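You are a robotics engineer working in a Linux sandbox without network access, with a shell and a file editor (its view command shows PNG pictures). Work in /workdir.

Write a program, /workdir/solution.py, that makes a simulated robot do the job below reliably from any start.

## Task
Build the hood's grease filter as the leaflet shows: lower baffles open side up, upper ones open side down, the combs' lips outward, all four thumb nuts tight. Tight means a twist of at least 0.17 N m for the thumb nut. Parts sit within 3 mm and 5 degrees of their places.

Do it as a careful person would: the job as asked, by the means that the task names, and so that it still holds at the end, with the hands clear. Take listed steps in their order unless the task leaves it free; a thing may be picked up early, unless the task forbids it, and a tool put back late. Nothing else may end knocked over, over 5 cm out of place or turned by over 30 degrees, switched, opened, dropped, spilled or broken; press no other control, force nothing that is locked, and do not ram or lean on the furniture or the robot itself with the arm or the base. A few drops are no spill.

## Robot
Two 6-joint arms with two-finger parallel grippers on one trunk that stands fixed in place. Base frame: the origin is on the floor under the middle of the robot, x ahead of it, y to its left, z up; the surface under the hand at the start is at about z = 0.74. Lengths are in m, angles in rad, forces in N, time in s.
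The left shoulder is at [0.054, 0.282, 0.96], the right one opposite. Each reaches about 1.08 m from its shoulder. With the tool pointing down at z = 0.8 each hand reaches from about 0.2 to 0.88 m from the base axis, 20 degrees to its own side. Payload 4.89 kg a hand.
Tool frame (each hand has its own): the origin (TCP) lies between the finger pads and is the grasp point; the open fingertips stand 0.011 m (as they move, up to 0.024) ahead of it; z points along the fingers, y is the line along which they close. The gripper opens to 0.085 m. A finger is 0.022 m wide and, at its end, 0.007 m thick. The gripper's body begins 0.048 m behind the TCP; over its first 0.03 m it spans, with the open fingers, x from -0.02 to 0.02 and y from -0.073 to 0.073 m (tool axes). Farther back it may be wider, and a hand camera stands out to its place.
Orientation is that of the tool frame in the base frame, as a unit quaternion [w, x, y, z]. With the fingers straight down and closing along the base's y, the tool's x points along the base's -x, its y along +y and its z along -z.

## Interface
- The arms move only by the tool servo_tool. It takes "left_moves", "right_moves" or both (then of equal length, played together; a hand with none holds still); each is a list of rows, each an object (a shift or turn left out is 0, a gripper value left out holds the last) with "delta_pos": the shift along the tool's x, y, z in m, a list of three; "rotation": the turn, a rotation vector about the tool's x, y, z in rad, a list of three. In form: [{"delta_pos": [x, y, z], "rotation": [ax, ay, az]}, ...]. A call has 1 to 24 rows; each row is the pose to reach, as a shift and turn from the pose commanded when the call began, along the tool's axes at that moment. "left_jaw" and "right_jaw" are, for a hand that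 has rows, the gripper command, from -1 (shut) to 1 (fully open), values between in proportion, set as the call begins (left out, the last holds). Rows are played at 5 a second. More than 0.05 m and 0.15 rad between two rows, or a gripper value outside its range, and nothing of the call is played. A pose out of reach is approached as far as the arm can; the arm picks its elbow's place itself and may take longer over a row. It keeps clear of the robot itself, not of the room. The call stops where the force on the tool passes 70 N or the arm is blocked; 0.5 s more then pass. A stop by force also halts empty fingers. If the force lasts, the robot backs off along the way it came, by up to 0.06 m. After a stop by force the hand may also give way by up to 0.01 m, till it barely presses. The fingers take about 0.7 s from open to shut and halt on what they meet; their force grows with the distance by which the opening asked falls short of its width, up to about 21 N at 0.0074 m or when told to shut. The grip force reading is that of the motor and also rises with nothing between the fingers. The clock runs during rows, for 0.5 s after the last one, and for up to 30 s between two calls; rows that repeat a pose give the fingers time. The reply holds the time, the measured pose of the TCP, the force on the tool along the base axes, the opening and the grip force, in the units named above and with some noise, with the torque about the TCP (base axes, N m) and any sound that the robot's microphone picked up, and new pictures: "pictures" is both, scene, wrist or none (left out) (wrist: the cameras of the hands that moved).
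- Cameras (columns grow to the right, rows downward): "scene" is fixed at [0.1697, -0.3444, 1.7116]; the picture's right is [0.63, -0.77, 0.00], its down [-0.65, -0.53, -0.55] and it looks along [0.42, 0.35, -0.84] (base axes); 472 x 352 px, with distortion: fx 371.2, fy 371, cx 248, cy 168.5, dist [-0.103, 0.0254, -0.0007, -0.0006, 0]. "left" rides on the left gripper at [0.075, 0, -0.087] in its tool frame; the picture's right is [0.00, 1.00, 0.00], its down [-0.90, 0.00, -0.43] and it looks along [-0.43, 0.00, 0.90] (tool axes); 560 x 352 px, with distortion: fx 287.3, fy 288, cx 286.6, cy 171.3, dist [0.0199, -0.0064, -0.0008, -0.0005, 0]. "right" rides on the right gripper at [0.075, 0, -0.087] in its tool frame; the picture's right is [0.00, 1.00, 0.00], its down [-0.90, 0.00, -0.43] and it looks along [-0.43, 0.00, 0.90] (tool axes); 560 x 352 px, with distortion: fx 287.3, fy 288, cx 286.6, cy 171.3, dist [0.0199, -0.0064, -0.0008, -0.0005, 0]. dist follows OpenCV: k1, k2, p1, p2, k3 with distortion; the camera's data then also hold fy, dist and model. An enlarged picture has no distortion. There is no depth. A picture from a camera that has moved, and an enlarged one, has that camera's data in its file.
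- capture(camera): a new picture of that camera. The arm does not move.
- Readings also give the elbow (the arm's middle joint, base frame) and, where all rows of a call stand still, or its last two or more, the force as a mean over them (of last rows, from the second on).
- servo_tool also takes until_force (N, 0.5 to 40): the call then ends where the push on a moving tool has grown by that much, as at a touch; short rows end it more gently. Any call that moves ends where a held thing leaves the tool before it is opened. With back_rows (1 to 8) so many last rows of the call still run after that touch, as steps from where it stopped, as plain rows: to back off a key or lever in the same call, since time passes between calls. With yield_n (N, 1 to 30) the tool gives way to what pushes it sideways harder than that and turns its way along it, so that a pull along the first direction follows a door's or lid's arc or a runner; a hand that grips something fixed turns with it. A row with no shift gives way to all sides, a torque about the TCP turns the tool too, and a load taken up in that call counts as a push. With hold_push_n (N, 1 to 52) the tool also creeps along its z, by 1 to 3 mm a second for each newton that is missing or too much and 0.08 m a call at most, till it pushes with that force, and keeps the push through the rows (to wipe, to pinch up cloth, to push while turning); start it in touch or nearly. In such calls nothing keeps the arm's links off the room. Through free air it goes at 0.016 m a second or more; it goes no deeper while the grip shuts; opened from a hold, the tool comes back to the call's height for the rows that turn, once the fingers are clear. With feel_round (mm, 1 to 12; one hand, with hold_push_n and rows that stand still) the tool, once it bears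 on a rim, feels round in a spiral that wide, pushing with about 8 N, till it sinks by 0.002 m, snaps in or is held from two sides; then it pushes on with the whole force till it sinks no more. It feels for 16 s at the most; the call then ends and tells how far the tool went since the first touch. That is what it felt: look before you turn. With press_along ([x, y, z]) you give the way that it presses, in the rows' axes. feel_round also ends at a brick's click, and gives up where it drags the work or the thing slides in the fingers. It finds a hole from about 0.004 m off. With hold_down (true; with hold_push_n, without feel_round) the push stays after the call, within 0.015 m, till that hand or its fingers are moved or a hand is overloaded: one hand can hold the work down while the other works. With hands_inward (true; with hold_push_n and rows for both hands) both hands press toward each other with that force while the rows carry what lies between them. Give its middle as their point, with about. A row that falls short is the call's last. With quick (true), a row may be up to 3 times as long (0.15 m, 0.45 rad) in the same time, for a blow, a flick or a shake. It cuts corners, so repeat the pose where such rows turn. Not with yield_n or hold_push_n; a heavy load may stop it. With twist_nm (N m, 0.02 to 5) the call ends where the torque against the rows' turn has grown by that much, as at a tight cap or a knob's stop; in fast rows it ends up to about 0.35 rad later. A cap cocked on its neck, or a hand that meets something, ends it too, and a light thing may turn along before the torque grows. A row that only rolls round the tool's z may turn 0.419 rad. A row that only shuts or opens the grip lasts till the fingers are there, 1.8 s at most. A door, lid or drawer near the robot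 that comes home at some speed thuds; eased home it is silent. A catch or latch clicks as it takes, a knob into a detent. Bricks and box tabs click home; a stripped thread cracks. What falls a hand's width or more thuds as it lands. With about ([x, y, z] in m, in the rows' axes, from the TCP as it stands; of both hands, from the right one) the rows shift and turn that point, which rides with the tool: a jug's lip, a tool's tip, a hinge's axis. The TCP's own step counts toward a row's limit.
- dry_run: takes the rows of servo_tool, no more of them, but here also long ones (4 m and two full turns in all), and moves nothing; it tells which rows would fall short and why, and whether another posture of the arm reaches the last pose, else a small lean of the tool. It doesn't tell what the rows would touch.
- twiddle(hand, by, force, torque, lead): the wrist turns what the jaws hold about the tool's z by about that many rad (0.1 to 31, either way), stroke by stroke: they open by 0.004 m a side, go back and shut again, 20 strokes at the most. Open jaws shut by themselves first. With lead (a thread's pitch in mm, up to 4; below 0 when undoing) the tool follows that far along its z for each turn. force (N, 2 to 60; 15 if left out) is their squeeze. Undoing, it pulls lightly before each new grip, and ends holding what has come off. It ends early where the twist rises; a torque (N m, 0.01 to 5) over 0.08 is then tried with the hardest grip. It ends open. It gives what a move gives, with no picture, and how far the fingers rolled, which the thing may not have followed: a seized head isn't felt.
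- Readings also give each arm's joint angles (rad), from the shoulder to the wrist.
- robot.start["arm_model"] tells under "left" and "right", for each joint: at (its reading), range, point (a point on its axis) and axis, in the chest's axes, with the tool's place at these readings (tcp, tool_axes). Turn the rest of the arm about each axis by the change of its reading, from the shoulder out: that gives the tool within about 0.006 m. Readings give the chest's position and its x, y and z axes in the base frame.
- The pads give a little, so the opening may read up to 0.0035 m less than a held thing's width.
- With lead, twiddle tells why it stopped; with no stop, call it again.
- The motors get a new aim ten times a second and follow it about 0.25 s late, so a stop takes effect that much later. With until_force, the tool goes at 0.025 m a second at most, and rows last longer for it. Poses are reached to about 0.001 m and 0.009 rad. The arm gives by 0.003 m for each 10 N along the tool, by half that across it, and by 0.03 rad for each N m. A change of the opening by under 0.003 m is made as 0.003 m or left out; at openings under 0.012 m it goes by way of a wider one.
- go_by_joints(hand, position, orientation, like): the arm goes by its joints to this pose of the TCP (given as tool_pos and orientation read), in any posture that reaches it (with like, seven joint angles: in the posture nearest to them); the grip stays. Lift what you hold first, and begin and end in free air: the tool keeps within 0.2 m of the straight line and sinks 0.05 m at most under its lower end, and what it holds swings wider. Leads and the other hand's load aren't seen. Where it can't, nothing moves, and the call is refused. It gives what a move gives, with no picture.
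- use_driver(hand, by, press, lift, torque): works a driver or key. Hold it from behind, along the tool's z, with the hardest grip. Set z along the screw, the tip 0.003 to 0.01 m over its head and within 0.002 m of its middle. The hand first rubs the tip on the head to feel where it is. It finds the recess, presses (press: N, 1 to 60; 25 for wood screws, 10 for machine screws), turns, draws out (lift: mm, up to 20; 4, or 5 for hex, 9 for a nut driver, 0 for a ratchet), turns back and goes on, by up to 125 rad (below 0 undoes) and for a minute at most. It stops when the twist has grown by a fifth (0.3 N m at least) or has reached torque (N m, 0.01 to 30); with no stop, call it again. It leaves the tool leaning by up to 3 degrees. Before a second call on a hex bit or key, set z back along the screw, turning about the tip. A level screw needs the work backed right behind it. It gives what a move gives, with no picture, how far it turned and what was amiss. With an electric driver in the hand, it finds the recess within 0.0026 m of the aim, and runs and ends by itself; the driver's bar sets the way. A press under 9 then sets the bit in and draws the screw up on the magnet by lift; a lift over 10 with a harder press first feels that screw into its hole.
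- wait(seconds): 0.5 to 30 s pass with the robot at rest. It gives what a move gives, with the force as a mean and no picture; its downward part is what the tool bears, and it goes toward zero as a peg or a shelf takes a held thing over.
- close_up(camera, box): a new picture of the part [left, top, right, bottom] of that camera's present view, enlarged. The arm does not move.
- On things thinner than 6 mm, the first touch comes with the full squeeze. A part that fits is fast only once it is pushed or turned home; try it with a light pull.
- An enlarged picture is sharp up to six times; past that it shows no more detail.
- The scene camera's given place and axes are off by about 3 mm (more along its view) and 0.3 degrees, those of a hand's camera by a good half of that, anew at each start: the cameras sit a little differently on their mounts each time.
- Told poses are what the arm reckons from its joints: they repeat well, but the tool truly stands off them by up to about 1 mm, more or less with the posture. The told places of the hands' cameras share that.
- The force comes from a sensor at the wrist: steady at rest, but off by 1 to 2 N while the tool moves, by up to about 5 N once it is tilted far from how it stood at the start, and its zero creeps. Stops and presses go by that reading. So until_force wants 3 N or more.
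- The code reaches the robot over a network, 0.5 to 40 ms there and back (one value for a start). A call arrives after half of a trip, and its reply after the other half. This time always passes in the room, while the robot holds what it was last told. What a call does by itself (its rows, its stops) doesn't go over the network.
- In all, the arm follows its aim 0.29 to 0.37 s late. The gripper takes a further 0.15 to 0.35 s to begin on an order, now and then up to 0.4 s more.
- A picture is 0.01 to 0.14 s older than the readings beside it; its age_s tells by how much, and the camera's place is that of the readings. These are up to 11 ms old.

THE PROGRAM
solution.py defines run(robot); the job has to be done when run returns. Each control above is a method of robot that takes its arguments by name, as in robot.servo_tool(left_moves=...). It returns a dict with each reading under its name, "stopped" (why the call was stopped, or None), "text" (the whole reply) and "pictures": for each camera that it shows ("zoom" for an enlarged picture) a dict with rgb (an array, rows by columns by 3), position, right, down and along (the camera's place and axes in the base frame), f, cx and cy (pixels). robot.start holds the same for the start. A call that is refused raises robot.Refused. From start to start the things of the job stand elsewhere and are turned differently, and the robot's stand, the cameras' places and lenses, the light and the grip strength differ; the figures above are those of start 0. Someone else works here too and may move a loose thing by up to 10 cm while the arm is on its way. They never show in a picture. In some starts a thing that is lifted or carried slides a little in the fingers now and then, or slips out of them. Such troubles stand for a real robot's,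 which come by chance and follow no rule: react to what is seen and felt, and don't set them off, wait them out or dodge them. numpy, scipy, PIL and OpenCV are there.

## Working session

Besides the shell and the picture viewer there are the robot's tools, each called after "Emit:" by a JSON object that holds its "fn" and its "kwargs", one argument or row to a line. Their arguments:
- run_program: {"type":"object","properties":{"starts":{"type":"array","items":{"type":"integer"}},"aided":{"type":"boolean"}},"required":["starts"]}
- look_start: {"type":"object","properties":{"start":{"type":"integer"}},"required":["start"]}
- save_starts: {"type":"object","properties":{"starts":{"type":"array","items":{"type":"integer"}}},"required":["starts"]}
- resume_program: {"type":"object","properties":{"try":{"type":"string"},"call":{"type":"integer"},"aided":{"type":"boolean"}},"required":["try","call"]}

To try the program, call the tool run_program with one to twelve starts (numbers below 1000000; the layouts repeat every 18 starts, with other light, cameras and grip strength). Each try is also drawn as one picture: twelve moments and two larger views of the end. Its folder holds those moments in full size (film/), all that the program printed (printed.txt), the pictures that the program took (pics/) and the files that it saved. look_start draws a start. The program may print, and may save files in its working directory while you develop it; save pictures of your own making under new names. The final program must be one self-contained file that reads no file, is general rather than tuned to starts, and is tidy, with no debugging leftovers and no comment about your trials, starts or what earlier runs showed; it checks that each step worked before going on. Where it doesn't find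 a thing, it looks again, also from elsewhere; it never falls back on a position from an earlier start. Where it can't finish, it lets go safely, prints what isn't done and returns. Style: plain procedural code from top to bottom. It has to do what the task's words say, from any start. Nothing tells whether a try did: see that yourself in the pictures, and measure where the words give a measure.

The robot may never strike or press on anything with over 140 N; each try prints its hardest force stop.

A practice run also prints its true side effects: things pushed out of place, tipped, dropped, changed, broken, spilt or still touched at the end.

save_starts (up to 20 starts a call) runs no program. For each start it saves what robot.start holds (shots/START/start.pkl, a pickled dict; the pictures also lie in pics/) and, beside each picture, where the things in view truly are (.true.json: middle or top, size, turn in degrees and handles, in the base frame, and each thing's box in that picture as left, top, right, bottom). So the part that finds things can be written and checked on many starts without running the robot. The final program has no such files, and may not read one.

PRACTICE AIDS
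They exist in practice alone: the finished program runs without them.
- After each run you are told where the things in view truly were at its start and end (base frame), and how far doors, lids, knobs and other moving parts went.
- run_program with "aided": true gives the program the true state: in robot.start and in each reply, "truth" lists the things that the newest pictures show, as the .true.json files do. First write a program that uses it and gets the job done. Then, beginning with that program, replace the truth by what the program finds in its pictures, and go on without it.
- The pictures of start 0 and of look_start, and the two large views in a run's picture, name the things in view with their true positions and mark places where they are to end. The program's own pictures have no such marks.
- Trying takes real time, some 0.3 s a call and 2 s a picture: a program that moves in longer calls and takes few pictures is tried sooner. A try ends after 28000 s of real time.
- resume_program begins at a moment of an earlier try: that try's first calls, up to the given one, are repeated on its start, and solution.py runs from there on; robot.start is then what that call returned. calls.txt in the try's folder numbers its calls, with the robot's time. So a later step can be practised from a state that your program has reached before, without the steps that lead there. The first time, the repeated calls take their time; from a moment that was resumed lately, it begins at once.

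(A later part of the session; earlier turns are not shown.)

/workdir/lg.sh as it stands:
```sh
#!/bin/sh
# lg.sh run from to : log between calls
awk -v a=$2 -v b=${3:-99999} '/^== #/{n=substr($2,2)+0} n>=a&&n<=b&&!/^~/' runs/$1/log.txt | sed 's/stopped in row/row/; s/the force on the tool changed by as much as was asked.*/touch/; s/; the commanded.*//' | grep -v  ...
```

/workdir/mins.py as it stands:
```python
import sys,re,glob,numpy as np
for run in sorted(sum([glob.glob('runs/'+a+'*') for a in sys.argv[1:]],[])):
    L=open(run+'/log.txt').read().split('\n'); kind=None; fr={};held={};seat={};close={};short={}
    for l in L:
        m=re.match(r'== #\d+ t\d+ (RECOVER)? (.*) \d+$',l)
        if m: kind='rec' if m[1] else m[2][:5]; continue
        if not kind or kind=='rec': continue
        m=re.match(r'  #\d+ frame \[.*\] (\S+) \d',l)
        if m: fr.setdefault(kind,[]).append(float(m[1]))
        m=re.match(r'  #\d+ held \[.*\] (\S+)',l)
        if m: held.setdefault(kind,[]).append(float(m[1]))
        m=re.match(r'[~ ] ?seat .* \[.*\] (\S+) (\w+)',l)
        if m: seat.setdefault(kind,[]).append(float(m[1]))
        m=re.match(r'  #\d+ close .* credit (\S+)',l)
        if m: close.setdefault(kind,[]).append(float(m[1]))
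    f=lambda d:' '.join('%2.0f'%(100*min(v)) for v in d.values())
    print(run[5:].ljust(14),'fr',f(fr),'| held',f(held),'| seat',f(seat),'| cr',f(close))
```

Emit:
{"fn": "run_program", "kwargs": {
  "starts": [16,17,10,1,2,3,5,7,11,14,15,0]
}}

```text
start 16: the program ran to its end; ended at 1954 s after 819 calls; force stops 0; side effects: none; picture: runs/026_start16/film.png
truly, at the start (base frame, m): grease filter frame middle [0.601, 0.135, 0.771], turned -86.0 degrees; baffle middle [0.515, 0.599, 0.753], turned 106.0 degrees; baffle middle [0.615, 0.506, 0.756], turned -90.0 degrees; baffle middle [0.615, 0.446, 0.756], turned -90.0 degrees; baffle middle [0.615, 0.386, 0.756], turned -90.0 degrees; baffle middle [0.615, 0.326, 0.756], turned -90.0 degrees; baffle middle [0.606, -0.117, 0.756], turned 92.0 degrees; baffle middle [0.607, -0.178, 0.756], turned 92.0 degrees; baffle middle [0.609, -0.24, 0.756], turned 92.0 degrees; baffle middle [0.611, -0.302, 0.756], turned 92.0 degrees; spacer comb middle [0.744, 0.508, 0.766], turned -87.0 degrees; clamp rail middle [0.757, 0.131, 0.76], turned -90.0 degrees; filter handle middle [0.612, -0.361, 0.767], turned 2.0 degrees; spacer comb middle [0.81, 0.446, 0.766], turned -90.0 degrees; clamp rail middle [0.813, 0.131, 0.76], turned -90.0 degrees; filter handle middle [0.631, -0.456, 0.759], turned -177.0 degrees
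truly, at the end (base frame, m): grease filter frame middle [0.601, 0.134, 0.771], turned -86.0 degrees; baffle middle [0.597, 0.18, 0.751], turned -86.0 degrees; baffle middle [0.6, 0.133, 0.751], turned -86.0 degrees; baffle middle [0.604, 0.088, 0.751], turned -86.0 degrees; baffle middle [0.606, 0.041, 0.751], turned -86.0 degrees; baffle middle [0.594, 0.227, 0.751], turned -86.0 degrees; baffle middle [0.596, 0.205, 0.771], turned 94.0 degrees; baffle middle [0.598, 0.159, 0.771], turned 94.0 degrees; baffle middle [0.602, 0.113, 0.771], turned 94.0 degrees; baffle middle [0.606, 0.067, 0.771], turned 94.0 degrees; spacer comb middle [0.68, 0.141, 0.769], turned -86.0 degrees; clamp rail middle [0.522, 0.128, 0.784], turned 94.0 degrees; filter handle middle [0.593, 0.255, 0.807], turned 4.0 degrees; spacer comb middle [0.521, 0.13, 0.769], turned 94.0 degrees; clamp rail middle [0.678, 0.139, 0.784], turned 94.0 degrees; filter handle middle [0.608, 0.012, 0.807], turned -176.0 degrees
INJ drop lower baffle #55 [61.3 -7.9 80.0 0.3 5.0 89.9]
Trouble: injected
INJ drop rail #353 [-47.8 -28.0 81.5 -4.1 -7.2 -0.2]
Trouble: injected
INJ drop handle #460 [430.2 -17.2 105.6 3.5 1.1 89.0]
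Trouble: injected
INJ drop nut #515 [135.5 -35.3 103.4 3.7 -2.5 149.7]
Trouble: injected
Trouble: the fingers shut to 0.0000 m, which is no nut
INJ drop nut #609 [29.8 -40.9 105.7 -6.1 -2.5 97.3]
Trouble: injected
Trouble: the nut is not where it was
Trouble: the nut is not where it was
END calls 819 placed 17 tight 2 t 1954 real 1751

start 17: the program ran to its end; ended at 2137 s after 794 calls; force stops 0; side effects: none; picture: runs/026_start17/film.png
truly, at the start (base frame, m): grease filter frame middle [0.548, 0.262, 0.771], turned 5.0 degrees; baffle middle [0.615, 0.735, 0.752], turned -117.0 degrees; baffle middle [0.515, 0.614, 0.756], turned -96.0 degrees; baffle middle [0.615, 0.546, 0.756], turned -90.0 degrees; baffle middle [0.614, 0.475, 0.756], turned 92.0 degrees; baffle middle [0.615, 0.426, 0.756], turned -90.0 degrees; baffle middle [0.594, -0.02, 0.756], turned 94.0 degrees; baffle middle [0.598, -0.082, 0.756], turned 94.0 degrees; baffle middle [0.603, -0.143, 0.756], turned 94.0 degrees; baffle middle [0.607, -0.205, 0.756], turned 94.0 degrees; spacer comb middle [0.748, 0.546, 0.766], turned 90.0 degrees; clamp rail middle [0.757, 0.231, 0.76], turned -90.0 degrees; filter handle middle [0.611, -0.264, 0.767], turned 4.0 degrees; spacer comb middle [0.81, 0.546, 0.766], turned -90.0 degrees; clamp rail middle [0.813, 0.231, 0.76], turned -90.0 degrees; filter handle middle [0.615, -0.318, 0.767], turned 4.0 degrees
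truly, at the end (base frame, m): grease filter frame middle [0.547, 0.264, 0.771], turned 5.0 degrees; baffle middle [0.593, 0.268, 0.751], turned -175.0 degrees; baffle middle [0.64, 0.271, 0.751], turned -175.0 degrees; baffle middle [0.547, 0.264, 0.751], turned -175.0 degrees; baffle middle [0.501, 0.26, 0.751], turned 5.0 degrees; baffle middle [0.455, 0.256, 0.751], turned -175.0 degrees; baffle middle [0.477, 0.258, 0.771], turned 5.0 degrees; baffle middle [0.569, 0.266, 0.771], turned 5.0 degrees; baffle middle [0.524, 0.262, 0.771], turned 5.0 degrees; baffle middle [0.615, 0.269, 0.771], turned 5.0 degrees; spacer comb middle [0.54, 0.343, 0.769], turned 5.0 degrees; clamp rail middle [0.542, 0.342, 0.784], turned 5.0 degrees; filter handle middle [0.425, 0.254, 0.806], turned -85.0 degrees; spacer comb middle [0.553, 0.184, 0.769], turned -176.0 degrees; clamp rail middle [0.554, 0.185, 0.783], turned 4.0 degrees; filter handle middle [0.668, 0.273, 0.806], turned -85.0 degrees
INJ drop comb #175 [-51.7 26.4 81.2 3.0 4.8 -0.2]
Trouble: injected
INJ drop comb #228 [-0.4 -82.7 80.8 9.3 -0.2 179.9]
Trouble: injected
INJ drop upper baffle #305 [17.6 -197.0 81.5 3.5 -1.0 -38.1]
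Trouble: injected
INJ drop upper baffle #374 [15.5 -231.9 79.7 2.8 2.5 -38.0]
Trouble: injected
INJ drop handle #502 [4.4 -153.7 81.6 -0.7 3.3 -59.8]
Trouble: injected
INJ drop handle #603 [-57.2 -76.4 103.1 4.8 -2.3 153.9]
Trouble: injected
END calls 794 placed 19 tight 4 t 2137 real 1957

start 10: the program ran to its end; ended at 2427 s after 917 calls; force stops 0; side effects: none; picture: runs/026_start10/film.png
truly, at the start (base frame, m): grease filter frame middle [0.588, 0.179, 0.771], turned -92.0 degrees; baffle middle [0.591, 0.696, 0.748], turned 115.0 degrees; baffle middle [0.607, 0.591, 0.756], turned -81.0 degrees; baffle middle [0.615, 0.496, 0.756], turned -90.0 degrees; baffle middle [0.615, 0.436, 0.756], turned -90.0 degrees; baffle middle [0.615, 0.376, 0.756], turned -90.0 degrees; baffle middle [0.62, -0.068, 0.756], turned 86.0 degrees; baffle middle [0.615, -0.13, 0.756], turned 86.0 degrees; baffle middle [0.611, -0.192, 0.756], turned 86.0 degrees; baffle middle [0.606, -0.254, 0.756], turned 86.0 degrees; spacer comb middle [0.753, 0.518, 0.766], turned -83.0 degrees; clamp rail middle [0.757, 0.181, 0.76], turned -90.0 degrees; filter handle middle [0.602, -0.313, 0.767], turned -4.0 degrees; spacer comb middle [0.81, 0.496, 0.766], turned -90.0 degrees; clamp rail middle [0.813, 0.181, 0.76], turned -90.0 degrees; filter handle middle [0.598, -0.367, 0.767], turned -4.0 degrees
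truly, at the end (base frame, m): grease filter frame middle [0.587, 0.177, 0.771], turned -92.0 degrees; baffle middle [0.589, 0.269, 0.751], turned 88.0 degrees; baffle middle [0.588, 0.222, 0.751], turned -92.0 degrees; baffle middle [0.586, 0.176, 0.751], turned -92.0 degrees; baffle middle [0.585, 0.13, 0.751], turned -92.0 degrees; baffle middle [0.584, 0.084, 0.751], turned -92.0 degrees; baffle middle [0.589, 0.247, 0.771], turned 88.0 degrees; baffle middle [0.587, 0.201, 0.771], turned 88.0 degrees; baffle middle [0.586, 0.155, 0.771], turned 88.0 degrees; baffle middle [0.584, 0.109, 0.771], turned 89.0 degrees; spacer comb middle [0.507, 0.18, 0.769], turned 88.0 degrees; clamp rail middle [0.508, 0.178, 0.784], turned 88.0 degrees; filter handle middle [0.584, 0.055, 0.806], turned -2.0 degrees; spacer comb middle [0.667, 0.175, 0.769], turned -92.0 degrees; clamp rail middle [0.665, 0.173, 0.783], turned 88.0 degrees; filter handle middle [0.591, 0.298, 0.806], turned -2.0 degrees
INJ drop upper baffle #245 [4.6 13.4 82.6 -8.2 5.9 89.8]
Trouble: injected
INJ drop rail #338 [-52.3 -41.2 81.0 -7.8 -1.1 133.7]
Trouble: injected
INJ drop rail #403 [-25.2 -142.0 82.5 -1.2 10.1 71.9]
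Trouble: injected
Trouble: the fingers met something above the rail
Trouble: the nut slipped out of the right hand
Trouble: the nut slipped out of the right hand
INJ drop nut #691 [-75.9 -31.3 104.6 5.5 1.1 -97.3]
Trouble: injected
INJ drop nut #819 [2.4 32.6 81.0 4.8 -2.5 -90.0]
Trouble: injected
Trouble: the nut is not where it was
END calls 917 placed 19 tight 4 t 2427 real 2176

start 1: the program ran to its end; ended at 2724 s after 996 calls; force stops 0; side effects: none; picture: runs/026_start1/film.png
truly, at the start (base frame, m): grease filter frame middle [0.604, 0.033, 0.771], turned -92.0 degrees; baffle middle [0.505, 0.548, 0.748], turned 103.0 degrees; baffle middle [0.615, 0.406, 0.756], turned -90.0 degrees; baffle middle [0.541, 0.342, 0.756], turned 95.0 degrees; baffle middle [0.601, 0.281, 0.756], turned 83.0 degrees; baffle middle [0.615, 0.226, 0.756], turned -90.0 degrees; baffle middle [0.615, -0.217, 0.756], turned 90.0 degrees; baffle middle [0.615, -0.279, 0.756], turned 90.0 degrees; baffle middle [0.615, -0.341, 0.756], turned 90.0 degrees; baffle middle [0.615, -0.403, 0.756], turned 90.0 degrees; spacer comb middle [0.748, 0.346, 0.766], turned 90.0 degrees; clamp rail middle [0.757, 0.031, 0.76], turned -90.0 degrees; filter handle middle [0.615, -0.462, 0.767], turned 0.0 degrees; spacer comb middle [0.81, 0.346, 0.766], turned -90.0 degrees; clamp rail middle [0.813, 0.031, 0.76], turned -90.0 degrees; filter handle middle [0.615, -0.516, 0.767], turned 0.0 degrees
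truly, at the end (base frame, m): grease filter frame middle [0.604, 0.033, 0.771], turned -92.0 degrees; baffle middle [0.604, 0.079, 0.751], turned 88.0 degrees; baffle middle [0.603, 0.032, 0.751], turned -92.0 degrees; baffle middle [0.602, -0.013, 0.751], turned 88.0 degrees; baffle middle [0.606, 0.126, 0.751], turned -92.0 degrees; baffle middle [0.6, -0.059, 0.751], turned -92.0 degrees; baffle middle [0.605, 0.103, 0.771], turned 88.0 degrees; baffle middle [0.605, 0.057, 0.771], turned 88.0 degrees; baffle middle [0.603, 0.01, 0.771], turned 88.0 degrees; baffle middle [0.602, -0.035, 0.771], turned 88.0 degrees; spacer comb middle [0.684, 0.031, 0.769], turned -92.0 degrees; clamp rail middle [0.526, 0.036, 0.784], turned -92.0 degrees; filter handle middle [0.607, 0.156, 0.806], turned -2.0 degrees; spacer comb middle [0.524, 0.036, 0.769], turned 88.0 degrees; clamp rail middle [0.681, 0.031, 0.783], turned 88.0 degrees; filter handle middle [0.601, -0.088, 0.806], turned -1.0 degrees
INJ drop lower baffle #78 [74.0 13.5 81.6 -7.1 2.6 88.2]
Trouble: injected
Trouble: the fingers shut to 0.0000 m, which is no lower baffle
INJ drop lower baffle #244 [-1.3 14.7 82.0 -2.5 -2.0 -90.2]
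Trouble: injected
INJ drop comb #291 [33.1 -39.8 81.1 -2.2 -4.3 0.4]
Trouble: injected
INJ drop comb #370 [181.0 -131.0 81.8 3.6 -3.4 -116.2]
Trouble: injected
INJ drop upper baffle #422 [-70.1 3.8 82.9 0.7 -4.0 -89.6]
Trouble: injected
INJ drop nut #654 [120.3 -79.4 81.0 -2.2 -3.1 -90.6]
Trouble: injected
INJ drop nut #805 [-77.9 -30.1 81.0 -8.0 5.6 -89.8]
Trouble: injected
Trouble: the fingers shut to 0.0000 m, which is no nut
Trouble: the nut is not where it was
INJ drop nut #938 [-57.9 57.0 81.3 5.3 2.2 -90.1]
Trouble: injected
END calls 996 placed 19 tight 4 t 2724 real 2342

start 2: the program ran to its end; ended at 2798 s after 1099 calls; force stops 0; side effects: none; picture: runs/026_start2/film.png
truly, at the start (base frame, m): grease filter frame middle [0.662, 0.117, 0.771], turned -170.0 degrees; baffle middle [0.645, 0.639, 0.748], turned -72.0 degrees; baffle middle [0.703, 0.496, 0.756], turned -90.0 degrees; baffle middle [0.703, 0.436, 0.756], turned -90.0 degrees; baffle middle [0.703, 0.376, 0.756], turned -90.0 degrees; baffle middle [0.654, 0.307, 0.756], turned -116.0 degrees; baffle middle [0.695, -0.12, 0.756], turned 85.0 degrees; baffle middle [0.69, -0.182, 0.756], turned 85.0 degrees; baffle middle [0.684, -0.244, 0.756], turned 85.0 degrees; baffle middle [0.679, -0.306, 0.756], turned 85.0 degrees; spacer comb middle [0.831, 0.466, 0.766], turned 84.0 degrees; clamp rail middle [0.857, 0.131, 0.76], turned -90.0 degrees; filter handle middle [0.626, -0.372, 0.767], turned 179.0 degrees; spacer comb middle [0.898, 0.437, 0.766], turned -90.0 degrees; clamp rail middle [0.913, 0.131, 0.76], turned -90.0 degrees; filter handle middle [0.67, -0.418, 0.767], turned -5.0 degrees
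truly, at the end (base frame, m): grease filter frame middle [0.661, 0.118, 0.771], turned -170.0 degrees; baffle middle [0.751, 0.135, 0.751], turned -170.0 degrees; baffle middle [0.705, 0.127, 0.751], turned -170.0 degrees; baffle middle [0.66, 0.119, 0.751], turned -170.0 degrees; baffle middle [0.615, 0.111, 0.751], turned -170.0 degrees; baffle middle [0.57, 0.102, 0.751], turned -170.0 degrees; baffle middle [0.729, 0.131, 0.771], turned 10.0 degrees; baffle middle [0.593, 0.105, 0.771], turned 10.0 degrees; baffle middle [0.684, 0.123, 0.771], turned 10.0 degrees; baffle middle [0.639, 0.115, 0.771], turned 11.0 degrees; spacer comb middle [0.646, 0.197, 0.769], turned 10.0 degrees; clamp rail middle [0.648, 0.195, 0.784], turned 10.0 degrees; filter handle middle [0.781, 0.139, 0.807], turned 100.0 degrees; spacer comb middle [0.675, 0.04, 0.769], turned -169.0 degrees; clamp rail middle [0.676, 0.041, 0.784], turned 10.0 degrees; filter handle middle [0.541, 0.097, 0.807], turned -80.0 degrees
INJ drop lower baffle #124 [53.4 170.3 82.9 -0.2 -4.7 -53.6]
Trouble: injected
INJ drop comb #198 [61.8 142.2 80.8 2.4 1.1 33.7]
Trouble: injected
Trouble: the comb slipped out of the left hand
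INJ drop upper baffle #325 [-16.5 -173.0 79.1 0.5 -6.7 134.6]
Trouble: injected
INJ drop upper baffle #407 [-22.4 -168.3 81.9 0.6 -0.8 121.3]
Trouble: injected
INJ drop rail #463 [10.7 -7.0 81.1 -1.2 4.4 149.1]
Trouble: injected
INJ drop rail #510 [174.8 -24.9 80.9 1.8 -0.3 102.9]
Trouble: injected
Trouble: the rail slipped out of the left hand
INJ drop handle #590 [2.6 34.8 81.1 3.7 2.6 -90.1]
Trouble: injected
INJ drop handle #639 [-41.9 -226.8 105.9 -0.9 -2.2 125.2]
Trouble: injected
Trouble: the fingers shut to 0.0000 m, which is no nut
INJ drop nut #756 [-77.5 -2.3 80.6 -3.7 2.2 -0.1]
Trouble: injected
Trouble: the nut is not where it was
Trouble: the nut slipped out of the left hand
Trouble: the nut slipped out of the left hand
INJ drop nut #1002 [23.6 39.6 81.0 -0.3 -1.9 0.2]
Trouble: injected
Trouble: the nut is not where it was
Trouble: the nut is not where it was
END calls 1099 placed 19 tight 4 t 2798 real 2363

start 3: the program ran to its end; ended at 2098 s after 755 calls; force stops 0; side effects: none; picture: runs/026_start3/film.png
truly, at the start (base frame, m): grease filter frame middle [0.58, 0.084, 0.771], turned -8.0 degrees; baffle middle [0.577, 0.599, 0.748], turned 130.0 degrees; baffle middle [0.665, 0.456, 0.756], turned -90.0 degrees; baffle middle [0.648, 0.393, 0.756], turned 84.0 degrees; baffle middle [0.665, 0.336, 0.756], turned -90.0 degrees; baffle middle [0.639, 0.268, 0.756], turned 85.0 degrees; baffle middle [0.665, -0.167, 0.756], turned 90.0 degrees; baffle middle [0.665, -0.229, 0.756], turned 90.0 degrees; baffle middle [0.665, -0.291, 0.756], turned 90.0 degrees; baffle middle [0.665, -0.353, 0.756], turned 90.0 degrees; spacer comb middle [0.798, 0.396, 0.766], turned 90.0 degrees; clamp rail middle [0.807,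 0.081, 0.76], turned -90.0 degrees; filter handle middle [0.665, -0.412, 0.767], turned 0.0 degrees; spacer comb middle [0.86, 0.396, 0.766], turned -90.0 degrees; clamp rail middle [0.863, 0.081, 0.76], turned -90.0 degrees; filter handle middle [0.557, -0.469, 0.766], turned -175.0 degrees
truly, at the end (base frame, m): grease filter frame middle [0.579, 0.084, 0.771], turned -7.0 degrees; baffle middle [0.625, 0.077, 0.751], turned 173.0 degrees; baffle middle [0.579, 0.084, 0.751], turned -7.0 degrees; baffle middle [0.67, 0.072, 0.751], turned 173.0 degrees; baffle middle [0.533, 0.089, 0.751], turned -8.0 degrees; baffle middle [0.487, 0.095, 0.751], turned 172.0 degrees; baffle middle [0.509, 0.093, 0.771], turned 172.0 degrees; baffle middle [0.555, 0.087, 0.771], turned 173.0 degrees; baffle middle [0.6, 0.081, 0.771], turned 173.0 degrees; baffle middle [0.646, 0.074, 0.771], turned 173.0 degrees; spacer comb middle [0.588, 0.162, 0.769], turned -7.0 degrees; clamp rail middle [0.569, 0.006, 0.784], turned 173.0 degrees; filter handle middle [0.457, 0.1, 0.806], turned 83.0 degrees; spacer comb middle [0.568, 0.004, 0.769], turned 172.0 degrees; clamp rail middle [0.588, 0.161, 0.783], turned -8.0 degrees; filter handle middle [0.699, 0.068, 0.806], turned 83.0 degrees
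INJ drop lower baffle #101 [18.4 236.5 80.0 -5.5 -6.2 -156.7]
Trouble: injected
INJ drop comb #204 [2.3 101.3 81.5 -3.1 1.7 30.4]
Trouble: injected
INJ drop comb #255 [42.4 139.3 81.7 -6.4 4.1 -142.5]
Trouble: injected
INJ drop rail #424 [150.7 22.8 81.4 1.8 -0.7 127.9]
Trouble: injected
INJ drop handle #504 [27.3 -286.8 105.6 2.8 -3.3 51.5]
Trouble: injected
INJ drop nut #694 [-77.7 2.7 81.3 4.3 1.0 -0.3]
Trouble: injected
END calls 755 placed 19 tight 4 t 2098 real 1861

start 5: the program ran to its end; ended at 3166 s after 1265 calls; force stops 0; side effects: none; picture: runs/026_start5/film.png
truly, at the start (base frame, m): grease filter frame middle [0.545, 0.174, 0.771], turned 8.0 degrees; baffle middle [0.496, 0.653, 0.748], turned 102.0 degrees; baffle middle [0.615, 0.506, 0.756], turned -90.0 degrees; baffle middle [0.615, 0.446, 0.756], turned -90.0 degrees; baffle middle [0.615, 0.386, 0.756], turned -90.0 degrees; baffle middle [0.615, 0.326, 0.756], turned -90.0 degrees; baffle middle [0.596, -0.12, 0.756], turned 92.0 degrees; baffle middle [0.599, -0.182, 0.756], turned 92.0 degrees; baffle middle [0.601, -0.244, 0.756], turned 92.0 degrees; baffle middle [0.604, -0.306, 0.756], turned 92.0 degrees; spacer comb middle [0.748, 0.446, 0.766], turned 90.0 degrees; clamp rail middle [0.757, 0.131, 0.76], turned -90.0 degrees; filter handle middle [0.606, -0.365, 0.767], turned 2.0 degrees; spacer comb middle [0.794, 0.452, 0.766], turned 93.0 degrees; clamp rail middle [0.813, 0.131, 0.76], turned -90.0 degrees; filter handle middle [0.526, -0.437, 0.767], turned 20.0 degrees
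truly, at the end (base frame, m): grease filter frame middle [0.544, 0.174, 0.771], turned 8.0 degrees; baffle middle [0.635, 0.187, 0.751], turned 8.0 degrees; baffle middle [0.589, 0.181, 0.751], turned -172.0 degrees; baffle middle [0.543, 0.175, 0.751], turned -172.0 degrees; baffle middle [0.498, 0.168, 0.751], turned -172.0 degrees; baffle middle [0.452, 0.162, 0.751], turned -172.0 degrees; baffle middle [0.478, 0.165, 0.771], turned 8.0 degrees; baffle middle [0.614, 0.184, 0.771], turned 8.0 degrees; baffle middle [0.569, 0.178, 0.771], turned -172.0 degrees; baffle middle [0.522, 0.172, 0.771], turned 8.0 degrees; spacer comb middle [0.556, 0.095, 0.769], turned -172.0 degrees; clamp rail middle [0.534, 0.251, 0.784], turned 8.0 degrees; filter handle middle [0.666, 0.19, 0.806], turned -82.0 degrees; spacer comb middle [0.534, 0.253, 0.769], turned 8.0 degrees; clamp rail middle [0.556, 0.097, 0.783], turned 7.0 degrees; filter handle middle [0.423, 0.157, 0.806], turned -82.0 degrees
INJ drop upper baffle #241 [5.6 -158.0 78.7 -0.7 1.5 -51.9]
Trouble: injected
INJ drop upper baffle #308 [6.9 -206.1 80.2 4.0 -1.7 -48.0]
Trouble: injected
INJ drop nut #499 [-124.2 76.1 80.8 -2.8 3.3 -0.1]
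Trouble: injected
Trouble: the nut is not where it was
Trouble: no loose nut was found
Trouble: no loose nut was found
Trouble: no loose nut was found
Trouble: the nut is not where it was
Trouble: no loose nut was found
Trouble: the nut is not where it was
Trouble: the nut is not where it was
END calls 1265 placed 18 tight 3 t 3166 real 2966

start 7: the program ran to its end; ended at 2194 s after 793 calls; force stops 0; side effects: none; picture: runs/026_start7/film.png
truly, at the start (base frame, m): grease filter frame middle [0.492, 0.054, 0.771], turned -3.0 degrees; baffle middle [0.539, 0.529, 0.756], turned 99.0 degrees; baffle middle [0.565, 0.456, 0.756], turned -90.0 degrees; baffle middle [0.565, 0.396, 0.756], turned -90.0 degrees; baffle middle [0.565, 0.336, 0.756], turned -90.0 degrees; baffle middle [0.565, 0.276, 0.756], turned -90.0 degrees; baffle middle [0.545, -0.164, 0.756], turned 90.0 degrees; baffle middle [0.545, -0.226, 0.756], turned 90.0 degrees; baffle middle [0.545, -0.288, 0.756], turned 90.0 degrees; baffle middle [0.545, -0.35, 0.756], turned 90.0 degrees; spacer comb middle [0.698, 0.396, 0.766], turned 90.0 degrees; clamp rail middle [0.707, 0.081, 0.76], turned -90.0 degrees; filter handle middle [0.545, -0.409, 0.767], turned 0.0 degrees; spacer comb middle [0.76, 0.396, 0.766], turned -90.0 degrees; clamp rail middle [0.763, 0.081, 0.76], turned -90.0 degrees; filter handle middle [0.545, -0.463, 0.767], turned 0.0 degrees
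truly, at the end (base frame, m): grease filter frame middle [0.491, 0.053, 0.771], turned -3.0 degrees; baffle middle [0.537, 0.049, 0.751], turned 177.0 degrees; baffle middle [0.491, 0.052, 0.751], turned -3.0 degrees; baffle middle [0.584, 0.047, 0.751], turned -3.0 degrees; baffle middle [0.445, 0.054, 0.751], turned -3.0 degrees; baffle middle [0.399, 0.058, 0.751], turned -3.0 degrees; baffle middle [0.421, 0.057, 0.771], turned 177.0 degrees; baffle middle [0.467, 0.053, 0.771], turned 177.0 degrees; baffle middle [0.514, 0.053, 0.771], turned 177.0 degrees; baffle middle [0.56, 0.049, 0.771], turned 177.0 degrees; spacer comb middle [0.487, -0.027, 0.769], turned 177.0 degrees; clamp rail middle [0.487, -0.025, 0.784], turned -3.0 degrees; filter handle middle [0.37, 0.06, 0.806], turned 87.0 degrees; spacer comb middle [0.495, 0.133, 0.769], turned -3.0 degrees; clamp rail middle [0.496, 0.13, 0.783], turned 177.0 degrees; filter handle middle [0.612, 0.046, 0.806], turned 87.0 degrees
INJ drop lower baffle #102 [21.0 88.3 84.6 -4.3 -5.7 66.3]
Trouble: injected
INJ drop comb #200 [-27.3 -52.5 80.5 2.2 -4.9 179.9]
Trouble: injected
INJ drop comb #253 [2.7 79.7 81.5 3.5 -3.7 -0.1]
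Trouble: injected
INJ drop rail #401 [-78.5 -0.2 80.5 -1.1 -3.7 179.8]
Trouble: injected
Trouble: the fingers shut to 0.0000 m, which is no handle
INJ drop handle #509 [60.1 -298.6 83.0 11.4 2.2 -158.9]
Trouble: injected
INJ drop handle #569 [50.8 -367.1 104.7 -0.2 1.8 29.8]
Trouble: injected
INJ drop nut #695 [5.5 -75.9 105.8 -2.1 0.5 1.6]
Trouble: injected
END calls 793 placed 19 tight 4 t 2194 real 1933

start 11: the program ran to its end; ended at 2030 s after 749 calls; force stops 0; side effects: none; picture: runs/026_start11/film.png
truly, at the start (base frame, m): grease filter frame middle [0.689, 0.154, 0.771], turned -87.0 degrees; baffle middle [0.626, 0.576, 0.756], turned 103.0 degrees; baffle middle [0.702, 0.518, 0.756], turned -89.0 degrees; baffle middle [0.703, 0.458, 0.756], turned -89.0 degrees; baffle middle [0.704, 0.398, 0.756], turned -89.0 degrees; baffle middle [0.705, 0.338, 0.756], turned -89.0 degrees; baffle middle [0.7, -0.119, 0.756], turned 88.0 degrees; baffle middle [0.698, -0.181, 0.756], turned 88.0 degrees; baffle middle [0.695, -0.243, 0.756], turned 88.0 degrees; baffle middle [0.692, -0.305, 0.756], turned 88.0 degrees; spacer comb middle [0.847, 0.494, 0.766], turned 96.0 degrees; clamp rail middle [0.857, 0.131, 0.76], turned -90.0 degrees; filter handle middle [0.647, -0.36, 0.767], turned -7.0 degrees; spacer comb middle [0.898, 0.461, 0.766], turned -89.0 degrees; clamp rail middle [0.913, 0.131, 0.76], turned -90.0 degrees; filter handle middle [0.649, -0.43, 0.767], turned 178.0 degrees
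truly, at the end (base frame, m): grease filter frame middle [0.689, 0.155, 0.771], turned -87.0 degrees; baffle middle [0.684, 0.246, 0.751], turned 92.0 degrees; baffle middle [0.686, 0.2, 0.751], turned -87.0 degrees; baffle middle [0.689, 0.154, 0.751], turned -87.0 degrees; baffle middle [0.69, 0.108, 0.751], turned -87.0 degrees; baffle middle [0.692, 0.062, 0.751], turned -87.0 degrees; baffle middle [0.685, 0.225, 0.771], turned 93.0 degrees; baffle middle [0.686, 0.179, 0.771], turned 93.0 degrees; baffle middle [0.69, 0.133, 0.771], turned 92.0 degrees; baffle middle [0.691, 0.086, 0.771], turned 92.0 degrees; spacer comb middle [0.768, 0.159, 0.769], turned -88.0 degrees; clamp rail middle [0.61, 0.15, 0.784], turned 93.0 degrees; filter handle middle [0.694, 0.033, 0.806], turned 3.0 degrees; spacer comb middle [0.609, 0.152, 0.769], turned 93.0 degrees; clamp rail middle [0.767, 0.158, 0.783], turned 93.0 degrees; filter handle middle [0.683, 0.277, 0.806], turned 2.0 degrees
INJ drop upper baffle #219 [153.6 -6.2 88.2 -2.5 -0.7 -92.6]
Trouble: injected
INJ drop rail #374 [-29.4 88.2 83.5 -5.3 -4.5 69.6]
Trouble: injected
INJ drop handle #428 [354.5 -54.1 82.3 2.9 1.3 -96.8]
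Trouble: injected
INJ drop nut #560 [103.7 -51.3 104.4 -3.5 -4.5 97.6]
Trouble: injected
INJ drop nut #661 [99.9 -56.8 104.8 -4.6 -2.1 39.3]
Trouble: injected
END calls 749 placed 19 tight 4 t 2030 real 1720

start 14: the program ran to its end; ended at 2177 s after 830 calls; force stops 0; side effects: none; picture: runs/026_start14/film.png
truly, at the start (base frame, m): grease filter frame middle [0.71, 0.18, 0.771], turned -90.0 degrees; baffle middle [0.715, 0.701, 0.752], turned -130.0 degrees; baffle middle [0.715, 0.556, 0.756], turned -90.0 degrees; baffle middle [0.715, 0.496, 0.756], turned -90.0 degrees; baffle middle [0.715, 0.436, 0.756], turned -90.0 degrees; baffle middle [0.715, 0.376, 0.756], turned -90.0 degrees; baffle middle [0.715, -0.067, 0.756], turned 90.0 degrees; baffle middle [0.715, -0.129, 0.756], turned 90.0 degrees; baffle middle [0.715, -0.191, 0.756], turned 90.0 degrees; baffle middle [0.715, -0.253, 0.756], turned 90.0 degrees; spacer comb middle [0.848, 0.496, 0.766], turned 90.0 degrees; clamp rail middle [0.857, 0.181, 0.76], turned -90.0 degrees; filter handle middle [0.715, -0.312, 0.767], turned 0.0 degrees; spacer comb middle [0.91, 0.496, 0.766], turned -90.0 degrees; clamp rail middle [0.913, 0.181, 0.76], turned -90.0 degrees; filter handle middle [0.725, -0.409, 0.759], turned -180.0 degrees
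truly, at the end (base frame, m): grease filter frame middle [0.709, 0.179, 0.771], turned -90.0 degrees; baffle middle [0.708, 0.225, 0.751], turned -90.0 degrees; baffle middle [0.709, 0.178, 0.751], turned -90.0 degrees; baffle middle [0.709, 0.132, 0.751], turned -90.0 degrees; baffle middle [0.709, 0.086, 0.751], turned -90.0 degrees; baffle middle [0.708, 0.272, 0.751], turned -90.0 degrees; baffle middle [0.709, 0.202, 0.771], turned 90.0 degrees; baffle middle [0.709, 0.156, 0.771], turned 91.0 degrees; baffle middle [0.709, 0.248, 0.771], turned -90.0 degrees; baffle middle [0.71, 0.111, 0.771], turned -90.0 degrees; spacer comb middle [0.63, 0.179, 0.769], turned 90.0 degrees; clamp rail middle [0.631, 0.179, 0.784], turned -90.0 degrees; filter handle middle [0.709, 0.058, 0.807], turned 0.0 degrees; spacer comb middle [0.79, 0.18, 0.769], turned -90.0 degrees; clamp rail middle [0.788, 0.179, 0.784], turned -90.0 degrees; filter handle middle [0.709, 0.3, 0.807], turned -180.0 degrees
INJ drop lower baffle #55 [-90.1 -4.0 84.3 3.0 -8.7 -90.2]
Trouble: injected
INJ drop upper baffle #291 [-40.2 16.4 79.9 -5.6 2.8 -90.1]
Trouble: injected
INJ drop upper baffle #378 [-2.7 13.7 82.9 -6.0 -5.3 -89.9]
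Trouble: injected
Trouble: no loose upper baffle was found
INJ drop rail #484 [-18.1 -106.9 81.1 0.4 -4.4 46.8]
Trouble: injected
INJ drop handle #600 [-88.0 180.6 105.8 -0.5 -0.8 -142.6]
Trouble: injected
INJ drop nut #727 [60.4 59.0 81.4 -0.4 5.2 -90.1]
Trouble: injected
END calls 830 placed 19 tight 4 t 2177 real 1950

start 15: the program ran to its end; ended at 2248 s after 831 calls; force stops 0; side effects: none; picture: runs/026_start15/film.png
truly, at the start (base frame, m): grease filter frame middle [0.557, 0.142, 0.771], turned 164.0 degrees; baffle middle [0.572, 0.636, 0.753], turned 28.0 degrees; baffle middle [0.546, 0.521, 0.756], turned -89.0 degrees; baffle middle [0.615, 0.446, 0.756], turned -90.0 degrees; baffle middle [0.615, 0.386, 0.756], turned -90.0 degrees; baffle middle [0.615, 0.326, 0.756], turned -90.0 degrees; baffle middle [0.614, -0.122, 0.756], turned 87.0 degrees; baffle middle [0.611, -0.184, 0.756], turned 87.0 degrees; baffle middle [0.608, -0.245, 0.756], turned 87.0 degrees; baffle middle [0.605, -0.307, 0.756], turned 87.0 degrees; spacer comb middle [0.748, 0.446, 0.766], turned 90.0 degrees; clamp rail middle [0.757, 0.131, 0.76], turned -90.0 degrees; filter handle middle [0.603, -0.366, 0.767], turned -3.0 degrees; spacer comb middle [0.81, 0.446, 0.766], turned -90.0 degrees; clamp rail middle [0.813, 0.131, 0.76], turned -90.0 degrees; filter handle middle [0.6, -0.42, 0.767], turned -3.0 degrees
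truly, at the end (base frame, m): grease filter frame middle [0.556, 0.142, 0.771], turned 164.0 degrees; baffle middle [0.512, 0.154, 0.751], turned 164.0 degrees; baffle middle [0.557, 0.141, 0.751], turned -16.0 degrees; baffle middle [0.601, 0.129, 0.751], turned -16.0 degrees; baffle middle [0.645, 0.116, 0.751], turned -16.0 degrees; baffle middle [0.467, 0.166, 0.751], turned -16.0 degrees; baffle middle [0.489, 0.16, 0.771], turned 164.0 degrees; baffle middle [0.533, 0.148, 0.771], turned -16.0 degrees; baffle middle [0.623, 0.122, 0.771], turned 164.0 degrees; baffle middle [0.577, 0.134, 0.771], turned 164.0 degrees; spacer comb middle [0.534, 0.065, 0.769], turned 164.0 degrees; clamp rail middle [0.535, 0.066, 0.784], turned 164.0 degrees; filter handle middle [0.439, 0.175, 0.806], turned 74.0 degrees; spacer comb middle [0.578, 0.218, 0.769], turned -16.0 degrees; clamp rail middle [0.577, 0.217, 0.783], turned 164.0 degrees; filter handle middle [0.673, 0.108, 0.806], turned 74.0 degrees
INJ drop lower baffle #101 [49.3 -1.6 78.9 -5.2 3.8 89.7]
Trouble: injected
INJ drop comb #195 [-3.9 137.2 81.5 0.8 1.2 150.4]
Trouble: injected
INJ drop upper baffle #293 [-2.6 -17.1 80.6 -4.1 -1.2 -89.8]
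Trouble: injected
INJ drop upper baffle #343 [-3.0 -13.5 83.8 -6.1 3.6 -89.8]
Trouble: injected
INJ drop rail #416 [-19.0 10.9 82.1 2.6 -1.4 22.3]
Trouble: injected
INJ drop handle #491 [115.1 -333.8 82.0 -1.2 7.8 38.5]
Trouble: injected
INJ drop handle #550 [95.9 -279.7 103.2 -2.9 0.4 -128.8]
Trouble: injected
INJ drop nut #674 [-78.7 1.8 80.9 4.1 3.2 -0.2]
Trouble: injected
Trouble: the nut does not show in the fingers as it should
END calls 831 placed 19 tight 4 t 2248 real 2002

start 0: the program ran to its end; ended at 1371 s after 722 calls; force stops 0; side effects: none; picture: runs/026_start0/film.png
truly, at the start (base frame, m): grease filter frame middle [0.66, 0.13, 0.771], turned -90.0 degrees; baffle middle [0.616, 0.637, 0.753], turned -131.0 degrees; baffle middle [0.654, 0.517, 0.756], turned -87.0 degrees; baffle middle [0.657, 0.457, 0.756], turned -87.0 degrees; baffle middle [0.66, 0.397, 0.756], turned -87.0 degrees; baffle middle [0.663, 0.338, 0.756], turned -87.0 degrees; baffle middle [0.665, -0.117, 0.756], turned 90.0 degrees; baffle middle [0.665, -0.179, 0.756], turned 90.0 degrees; baffle middle [0.665, -0.241, 0.756], turned 90.0 degrees; baffle middle [0.665, -0.303, 0.756], turned 90.0 degrees; spacer comb middle [0.79, 0.464, 0.766], turned 93.0 degrees; clamp rail middle [0.807, 0.131, 0.76], turned -90.0 degrees; filter handle middle [0.665, -0.362, 0.767], turned 0.0 degrees; spacer comb middle [0.851, 0.467, 0.766], turned -87.0 degrees; clamp rail middle [0.863, 0.131, 0.76], turned -90.0 degrees; filter handle middle [0.665, -0.416, 0.767], turned 0.0 degrees
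truly, at the end (base frame, m): grease filter frame middle [0.655, 0.128, 0.771], turned -92.0 degrees; baffle middle [0.656, 0.174, 0.751], turned -92.0 degrees; baffle middle [0.654, 0.127, 0.751], turned -92.0 degrees; baffle middle [0.654, 0.081, 0.751], turned -92.0 degrees; baffle middle [0.653, 0.035, 0.751], turned -92.0 degrees; baffle middle [0.657, 0.221, 0.751], turned 88.0 degrees; baffle middle [0.657, 0.199, 0.771], turned 88.0 degrees; baffle middle [0.656, 0.153, 0.771], turned 88.0 degrees; baffle middle [0.655, 0.107, 0.771], turned 88.0 degrees; baffle middle [0.654, 0.061, 0.771], turned 88.0 degrees; spacer comb middle [0.575, 0.131, 0.769], turned 88.0 degrees; clamp rail middle [0.576, 0.131, 0.784], turned 88.0 degrees; filter handle middle [0.65, 0.007, 0.807], turned -2.0 degrees; spacer comb middle [0.735, 0.127, 0.769], turned -91.0 degrees; clamp rail middle [0.734, 0.126, 0.784], turned -92.0 degrees; filter handle middle [0.658, 0.25, 0.807], turned -2.0 degrees
INJ drop lower baffle #55 [-60.8 5.7 81.5 1.1 0.1 -90.0]
Trouble: injected
INJ drop lower baffle #125 [-82.8 160.8 81.1 2.6 0.5 -149.9]
Trouble: injected
Trouble: the fingers shut to 0.0000 m, which is no lower baffle
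INJ drop lower baffle #245 [119.7 24.2 80.5 -4.9 -5.0 80.7]
Trouble: injected
INJ drop comb #296 [108.1 -18.4 82.8 0.5 1.3 0.3]
Trouble: injected
INJ drop handle #555 [-50.3 120.3 104.1 -1.1 2.0 -127.1]
Trouble: injected
INJ drop nut #603 [-23.4 34.0 104.2 2.7 2.4 -82.6]
Trouble: injected
END calls 722 placed 15 tight 0 t 1372 real 1235
```

```bash
cd /workdir; python3 mins.py 026; ./lg.sh 026_start0 598 730 | grep -v "frame \[" | cut -c1-130 | head -50
```

```text
026_start0     fr 64 57 64 51 47 | held 67 64 77 61 63 82 | seat 58 70 75 76 56 | cr 134 147 175 163 148 122
026_start1     fr 71 61 63 55 58 55 57 | held 75 71 77 76 63 76 | seat 62 78 68 79 64 74 | cr 143 136 146 174 160 151
026_start10    fr 67 58 49 46 49 48 55 | held 71 71 73 74 62 50 | seat 61 74 71 76 61 72 | cr 144 148 127 102 148 134
026_start11    fr 68 59 60 47 53 53 57 | held 77 78 65 70 64 62 | seat 62 78 66 78 64 76 | cr 158 159 132 162 149 154
026_start14    fr 58 50 23 51 51 49 51 | held 66 63 71 76 59 53 | seat 55 62 52 72 56  0 | cr 139 143 124 156 146 140
026_start15    fr 63 64 60 58 54 54 63 | held 66 66 77 79 63 39 | seat 69 76 73 81 59 73 | cr 154 158 145 157 159 154
026_start16    fr 56 54 51 49 45 43 52 | held 66 67 67 81 54 62 | seat 56 67 66 67 56 69 | cr 125 142 158 153 155 28
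026_start17    fr 64 63 64 53 56 50 56 | held 68 68 78 70 61 66 | seat 66 74 66 81 56 68 | cr 152 140 154 162 122 155
026_start2     fr 62 60 61 60 53 51 57 | held 62 70 62 67 63 69 | seat 61 71 68 79 56  0 | cr 149 158 158 170 140 149
026_start3     fr 67 62 60 59 56 56 63 | held 69 75 73 77 56 74 | seat 69 76 67 80 62  0 | cr 152 164 169 174 141 159
026_start5     fr 67 63 52 62 54  7 58 | held 62 73 66 80 67 69 | seat 64 78 72 81 55 81 | cr 156 166 160 178 147 47
026_start7     fr 65 63 56 57 52 54 61 | held 65 70 64 74 66 65 | seat 67 71 66 85 62  0 | cr 147 140 162 156 148 159
== #604 t1109 RECOVER nut 15
  stock missing {'nut': 1}
  #619 close nut [628.8 38.6 753.8 -5.0 33.1 -134.4] 0.71 share 0.70 credit 1.41 
== #619 t1146  nut 15
  #625 close nut [628.8 38.2 754.5 -3.8 33.2 -134.6] 0.70 share 0.69 credit 1.39 
  plan left ROUGH [625.3 33.7 783.4 0.0 0.0 82.4] w 25.8 room -7.1
  #627 lower short 11.6 F [-0.3, -0.1, 0.2]
  dragged [609.0 40.9 754.5 -3.8 33.2 -134.6]
== #629 t1178  nut 15
  #633 close nut [619.5 38.3 744.8 2.1 -0.4 -0.0] 0.60 share 0.68 credit 1.28 
  plan left fair [619.5 38.3 776.4 0.0 0.0 -51.6] w 24.0 room -7.6
  #635 lower short 27.0 F [0.1, -0.3, 1.6]
  dragged [628.9 45.8 744.8 2.1 -0.4 -0.0]
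== #637 t1194  nut 15
  #641 close nut [620.7 37.7 743.5 -0.7 -1.5 0.0] 0.68 share 0.73 credit 1.42 
  plan left fair [620.7 37.7 775.2 0.0 0.0 -85.9] w 24.0 room -8.2
  #643 lower short 28.3 F [-0.4, -0.2, 2.1]
  dragged [608.7 36.8 743.5 -0.7 -1.5 0.0]
== #645 t1210  nut 15
  #649 close nut [620.7 38.0 743.3 1.0 -1.4 -0.0] 0.65 share 0.67 credit 1.32 
  plan left fair [620.7 38.0 774.9 0.0 0.0 -85.9] w 24.0 room -8.5
  #651 lower short 28.4 F [-0.2, -0.1, 1.9]
  dragged [608.7 37.1 743.3 1.0 -1.4 -0.0]
== #653 t1227  nut 15
  #657 close nut [620.4 38.1 743.5 1.6 -1.1 -0.0] 0.63 share 0.65 credit 1.27 
  plan left fair [620.4 38.1 775.1 0.0 0.0 -51.6] w 24.0 room -8.3
  #659 lower short 28.3 F [0.2, -0.5, 2.3]
  dragged [636.1 50.5 743.5 1.6 -1.1 -0.0]
== #661 t1243  nut 15
  #665 close nut [621.6 37.5 742.6 -0.7 -3.1 0.0] 0.62 share 0.66 credit 1.29 
  plan left fair [621.6 37.5 774.2 0.0 0.0 -85.9] w 24.0 room -7.9
  #667 lower short 29.2 F [0.1, -0.6, 2.4]
  dragged [609.6 36.6 742.6 -0.7 -3.1 0.0]
== #669 t1259  nut 15
  #673 close nut [620.0 38.3 744.3 1.8 -0.7 -0.0] 0.61 share 0.67 credit 1.28 
  plan left fair [620.0 38.3 776.0 0.0 0.0 -51.6] w 24.0 room -7.9
  #675 lower short 27.5 F [0.0, -0.5, 1.8]
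  dragged [610.6 30.9 744.3 1.8 -0.7 -0.0]
== #677 t1275  nut 15
  #683 close nut [620.3 35.9 743.7 -0.9 -2.2 0.0] 0.65 share 0.57 credit 1.22 
  plan left fair [620.3 35.9 775.3 0.0 0.0 -85.9] w 24.0 room -8.5
  #685 lower short 28.1 F [0.3, -0.5, 2.2]
  dragged [632.2 36.7 743.7 -0.9 -2.2 0.0]
== #687 t1300  nut 15
  #691 close nut [621.0 36.2 742.9 -0.1 -3.2 0.0] 0.71 share 0.57 credit 1.28 
  plan left fair [621.0 36.2 774.5 0.0 0.0 -85.9] w 24.0 room -7.7
  #693 lower short 28.9 F [-0.3, -0.7, 2.1]
  dragged [633.0 37.0 742.9 -0.1 -3.2 0.0]
== #695 t1317  nut 15
  #699 close nut [620.4 36.0 743.3 -0.5 -1.8 0.0] 0.72 share 0.58 credit 1.30 
```

```bash
cd /workdir; ./lg.sh 026_start16 604 830 | grep -v "frame \[" | cut -c1-130 | head -70
```

```text
== #610 t1302 RECOVER nut 16
  stock missing {}
== #625 t1327  nut 16
  #630 close nut [702.7 -44.9 747.2 -3.1 -4.4 0.1] 0.66 share 0.82 credit 1.49 
  plan right fair [702.7 -44.9 778.8 0.0 0.0 -34.4] w 24.0 room 10.9
  #633 gripped right w 24.6 F [0.2, 0.0, 0.3]
  #635 held [-0.4 0.3 -31.6 -0.1 -2.0 0.0] 0.68
  #639 held [-0.5 0.3 -31.2 0.0 -1.5 0.0] 0.69
  #645 lower short 7.2 F [0.1, -0.4, 0.3]
== #647 t1366  tighten 2 17
  #652 lower short -0.1 F [0.0, -1.1, -0.9]
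  #654 lower short 0.2 F [0.2, -1.1, -1.1]
  #656 lower short -0.3 F [0.2, -0.8, -1.1]
   #657 t1538 STOP the twist at the wrist rose to the torque asked for 0.314
== #660 t1542  nut 17
  #666 close nut [511.1 272.8 753.5 5.5 39.6 -90.3] 0.32 share 0.82 credit 1.49 NONE
Trouble: the nut is not where it was
== #666 t1551 RECOVER nut 17
  stock missing {'nut': 1}
  #686 close nut [467.6 61.1 758.0 -179.1 79.5 -135.9] 0.29 share 0.47 credit 0.28 NONE
  stock missing {}
== #686 t1594  nut 17
  #693 close nut [528.6 -11.4 773.4 -0.7 85.2 -89.3] 0.40 share 0.47 credit 0.28 NONE
Trouble: the nut is not where it was
== #693 t1616 RECOVER nut 17
  stock missing {'nut': 1}
  #716 close nut [572.8 47.3 750.2 -3.7 49.7 -90.3] 0.65 share 0.56 credit 1.21 
== #716 t1679  nut 17
  #722 close nut [572.7 47.2 750.4 -3.5 49.9 -90.3] 0.61 share 0.53 credit 1.14 
  plan left ROUGH [573.3 39.2 778.9 0.0 0.0 -85.7] w 23.7 room -5.3
  #724 lower short 12.4 F [0.0, -0.4, -0.1]
  dragged [584.7 48.1 750.4 -3.5 49.9 -90.3]
== #726 t1711  nut 17
  #732 close nut [583.0 47.8 749.8 -4.4 49.2 -90.3] 0.61 share 0.57 credit 1.18 
  plan left ROUGH [583.7 39.8 778.4 0.0 0.0 -84.5] w 23.7 room -4.7
  #734 lower short 12.8 F [0.0, -0.4, 0.5]
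  dragged [594.9 48.9 749.8 -4.4 49.2 -90.3]
== #736 t1737  nut 17
  #742 close nut [593.8 48.2 749.9 -3.5 49.7 -90.3] 0.65 share 0.63 credit 1.28 
  plan left ROUGH [594.4 40.2 778.4 0.0 0.0 -85.7] w 23.7 room -3.8
  #744 lower short 12.9 F [0.8, -0.5, -0.5]
  dragged [581.9 47.3 749.9 -3.5 49.7 -90.3]
== #746 t1764  nut 17
  #752 close nut [582.6 47.4 750.1 -3.8 49.6 -90.3] 0.67 share 0.61 credit 1.28 
  plan left ROUGH [583.3 39.4 778.6 0.0 0.0 -85.2] w 23.7 room -4.0
  #754 lower short 12.7 F [0.6, -0.4, 0.5]
  dragged [562.7 45.8 750.1 -3.8 49.6 -90.3]
== #756 t1791  nut 17
  #762 close nut [569.3 46.4 749.6 7.2 47.5 -89.6] 0.61 share 0.56 credit 1.17 
  plan left ROUGH [569.0 44.4 778.1 0.0 -14.9 -99.4] w 23.7 room -7.1
  #764 lower short 27.5 F [1.4, 0.0, 0.6]
  dragged [557.5 48.4 749.6 7.2 47.5 -89.6]
== #766 t1817  nut 17
  #772 close nut [570.3 46.1 749.0 -20.9 42.5 -134.7] 0.59 share 0.55 credit 1.14 
  plan left ROUGH [569.8 44.2 777.7 0.0 -14.9 -105.2] w 23.7 room -7.8
  #774 lower short 27.8 F [1.3, 0.0, 0.7]
  dragged [581.9 42.9 749.0 -20.9 42.5 -134.7]
== #776 t1843  nut 17
  #782 close nut [570.0 45.9 749.6 -21.7 41.4 -134.4] 0.62 share 0.58 credit 1.20 
  plan left ROUGH [569.6 44.1 778.3 0.0 -14.9 -103.4] w 23.7 room -7.4
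  #784 lower short 27.2 F [1.3, -0.1, 0.4]
  dragged [581.7 43.1 749.6 -21.7 41.4 -134.4]
== #786 t1869  nut 17
  #792 close nut [569.6 45.4 749.2 8.2 42.5 -90.1] 0.65 share 0.60 credit 1.25 
  plan left ROUGH [569.3 43.9 778.2 0.0 -14.9 -102.2] w 23.7 room -7.4
  #794 lower short 27.2 F [1.3, 0.0, 0.4]
  dragged [581.3 42.8 749.2 8.2 42.5 -90.1]
== #796 t1895  nut 17
  #802 close nut [569.7 45.3 749.4 8.4 42.5 -90.1] 0.64 share 0.61 credit 1.25 
  plan left ROUGH [569.3 43.9 778.4 0.0 -14.9 -102.4] w 23.7 room -7.5
```

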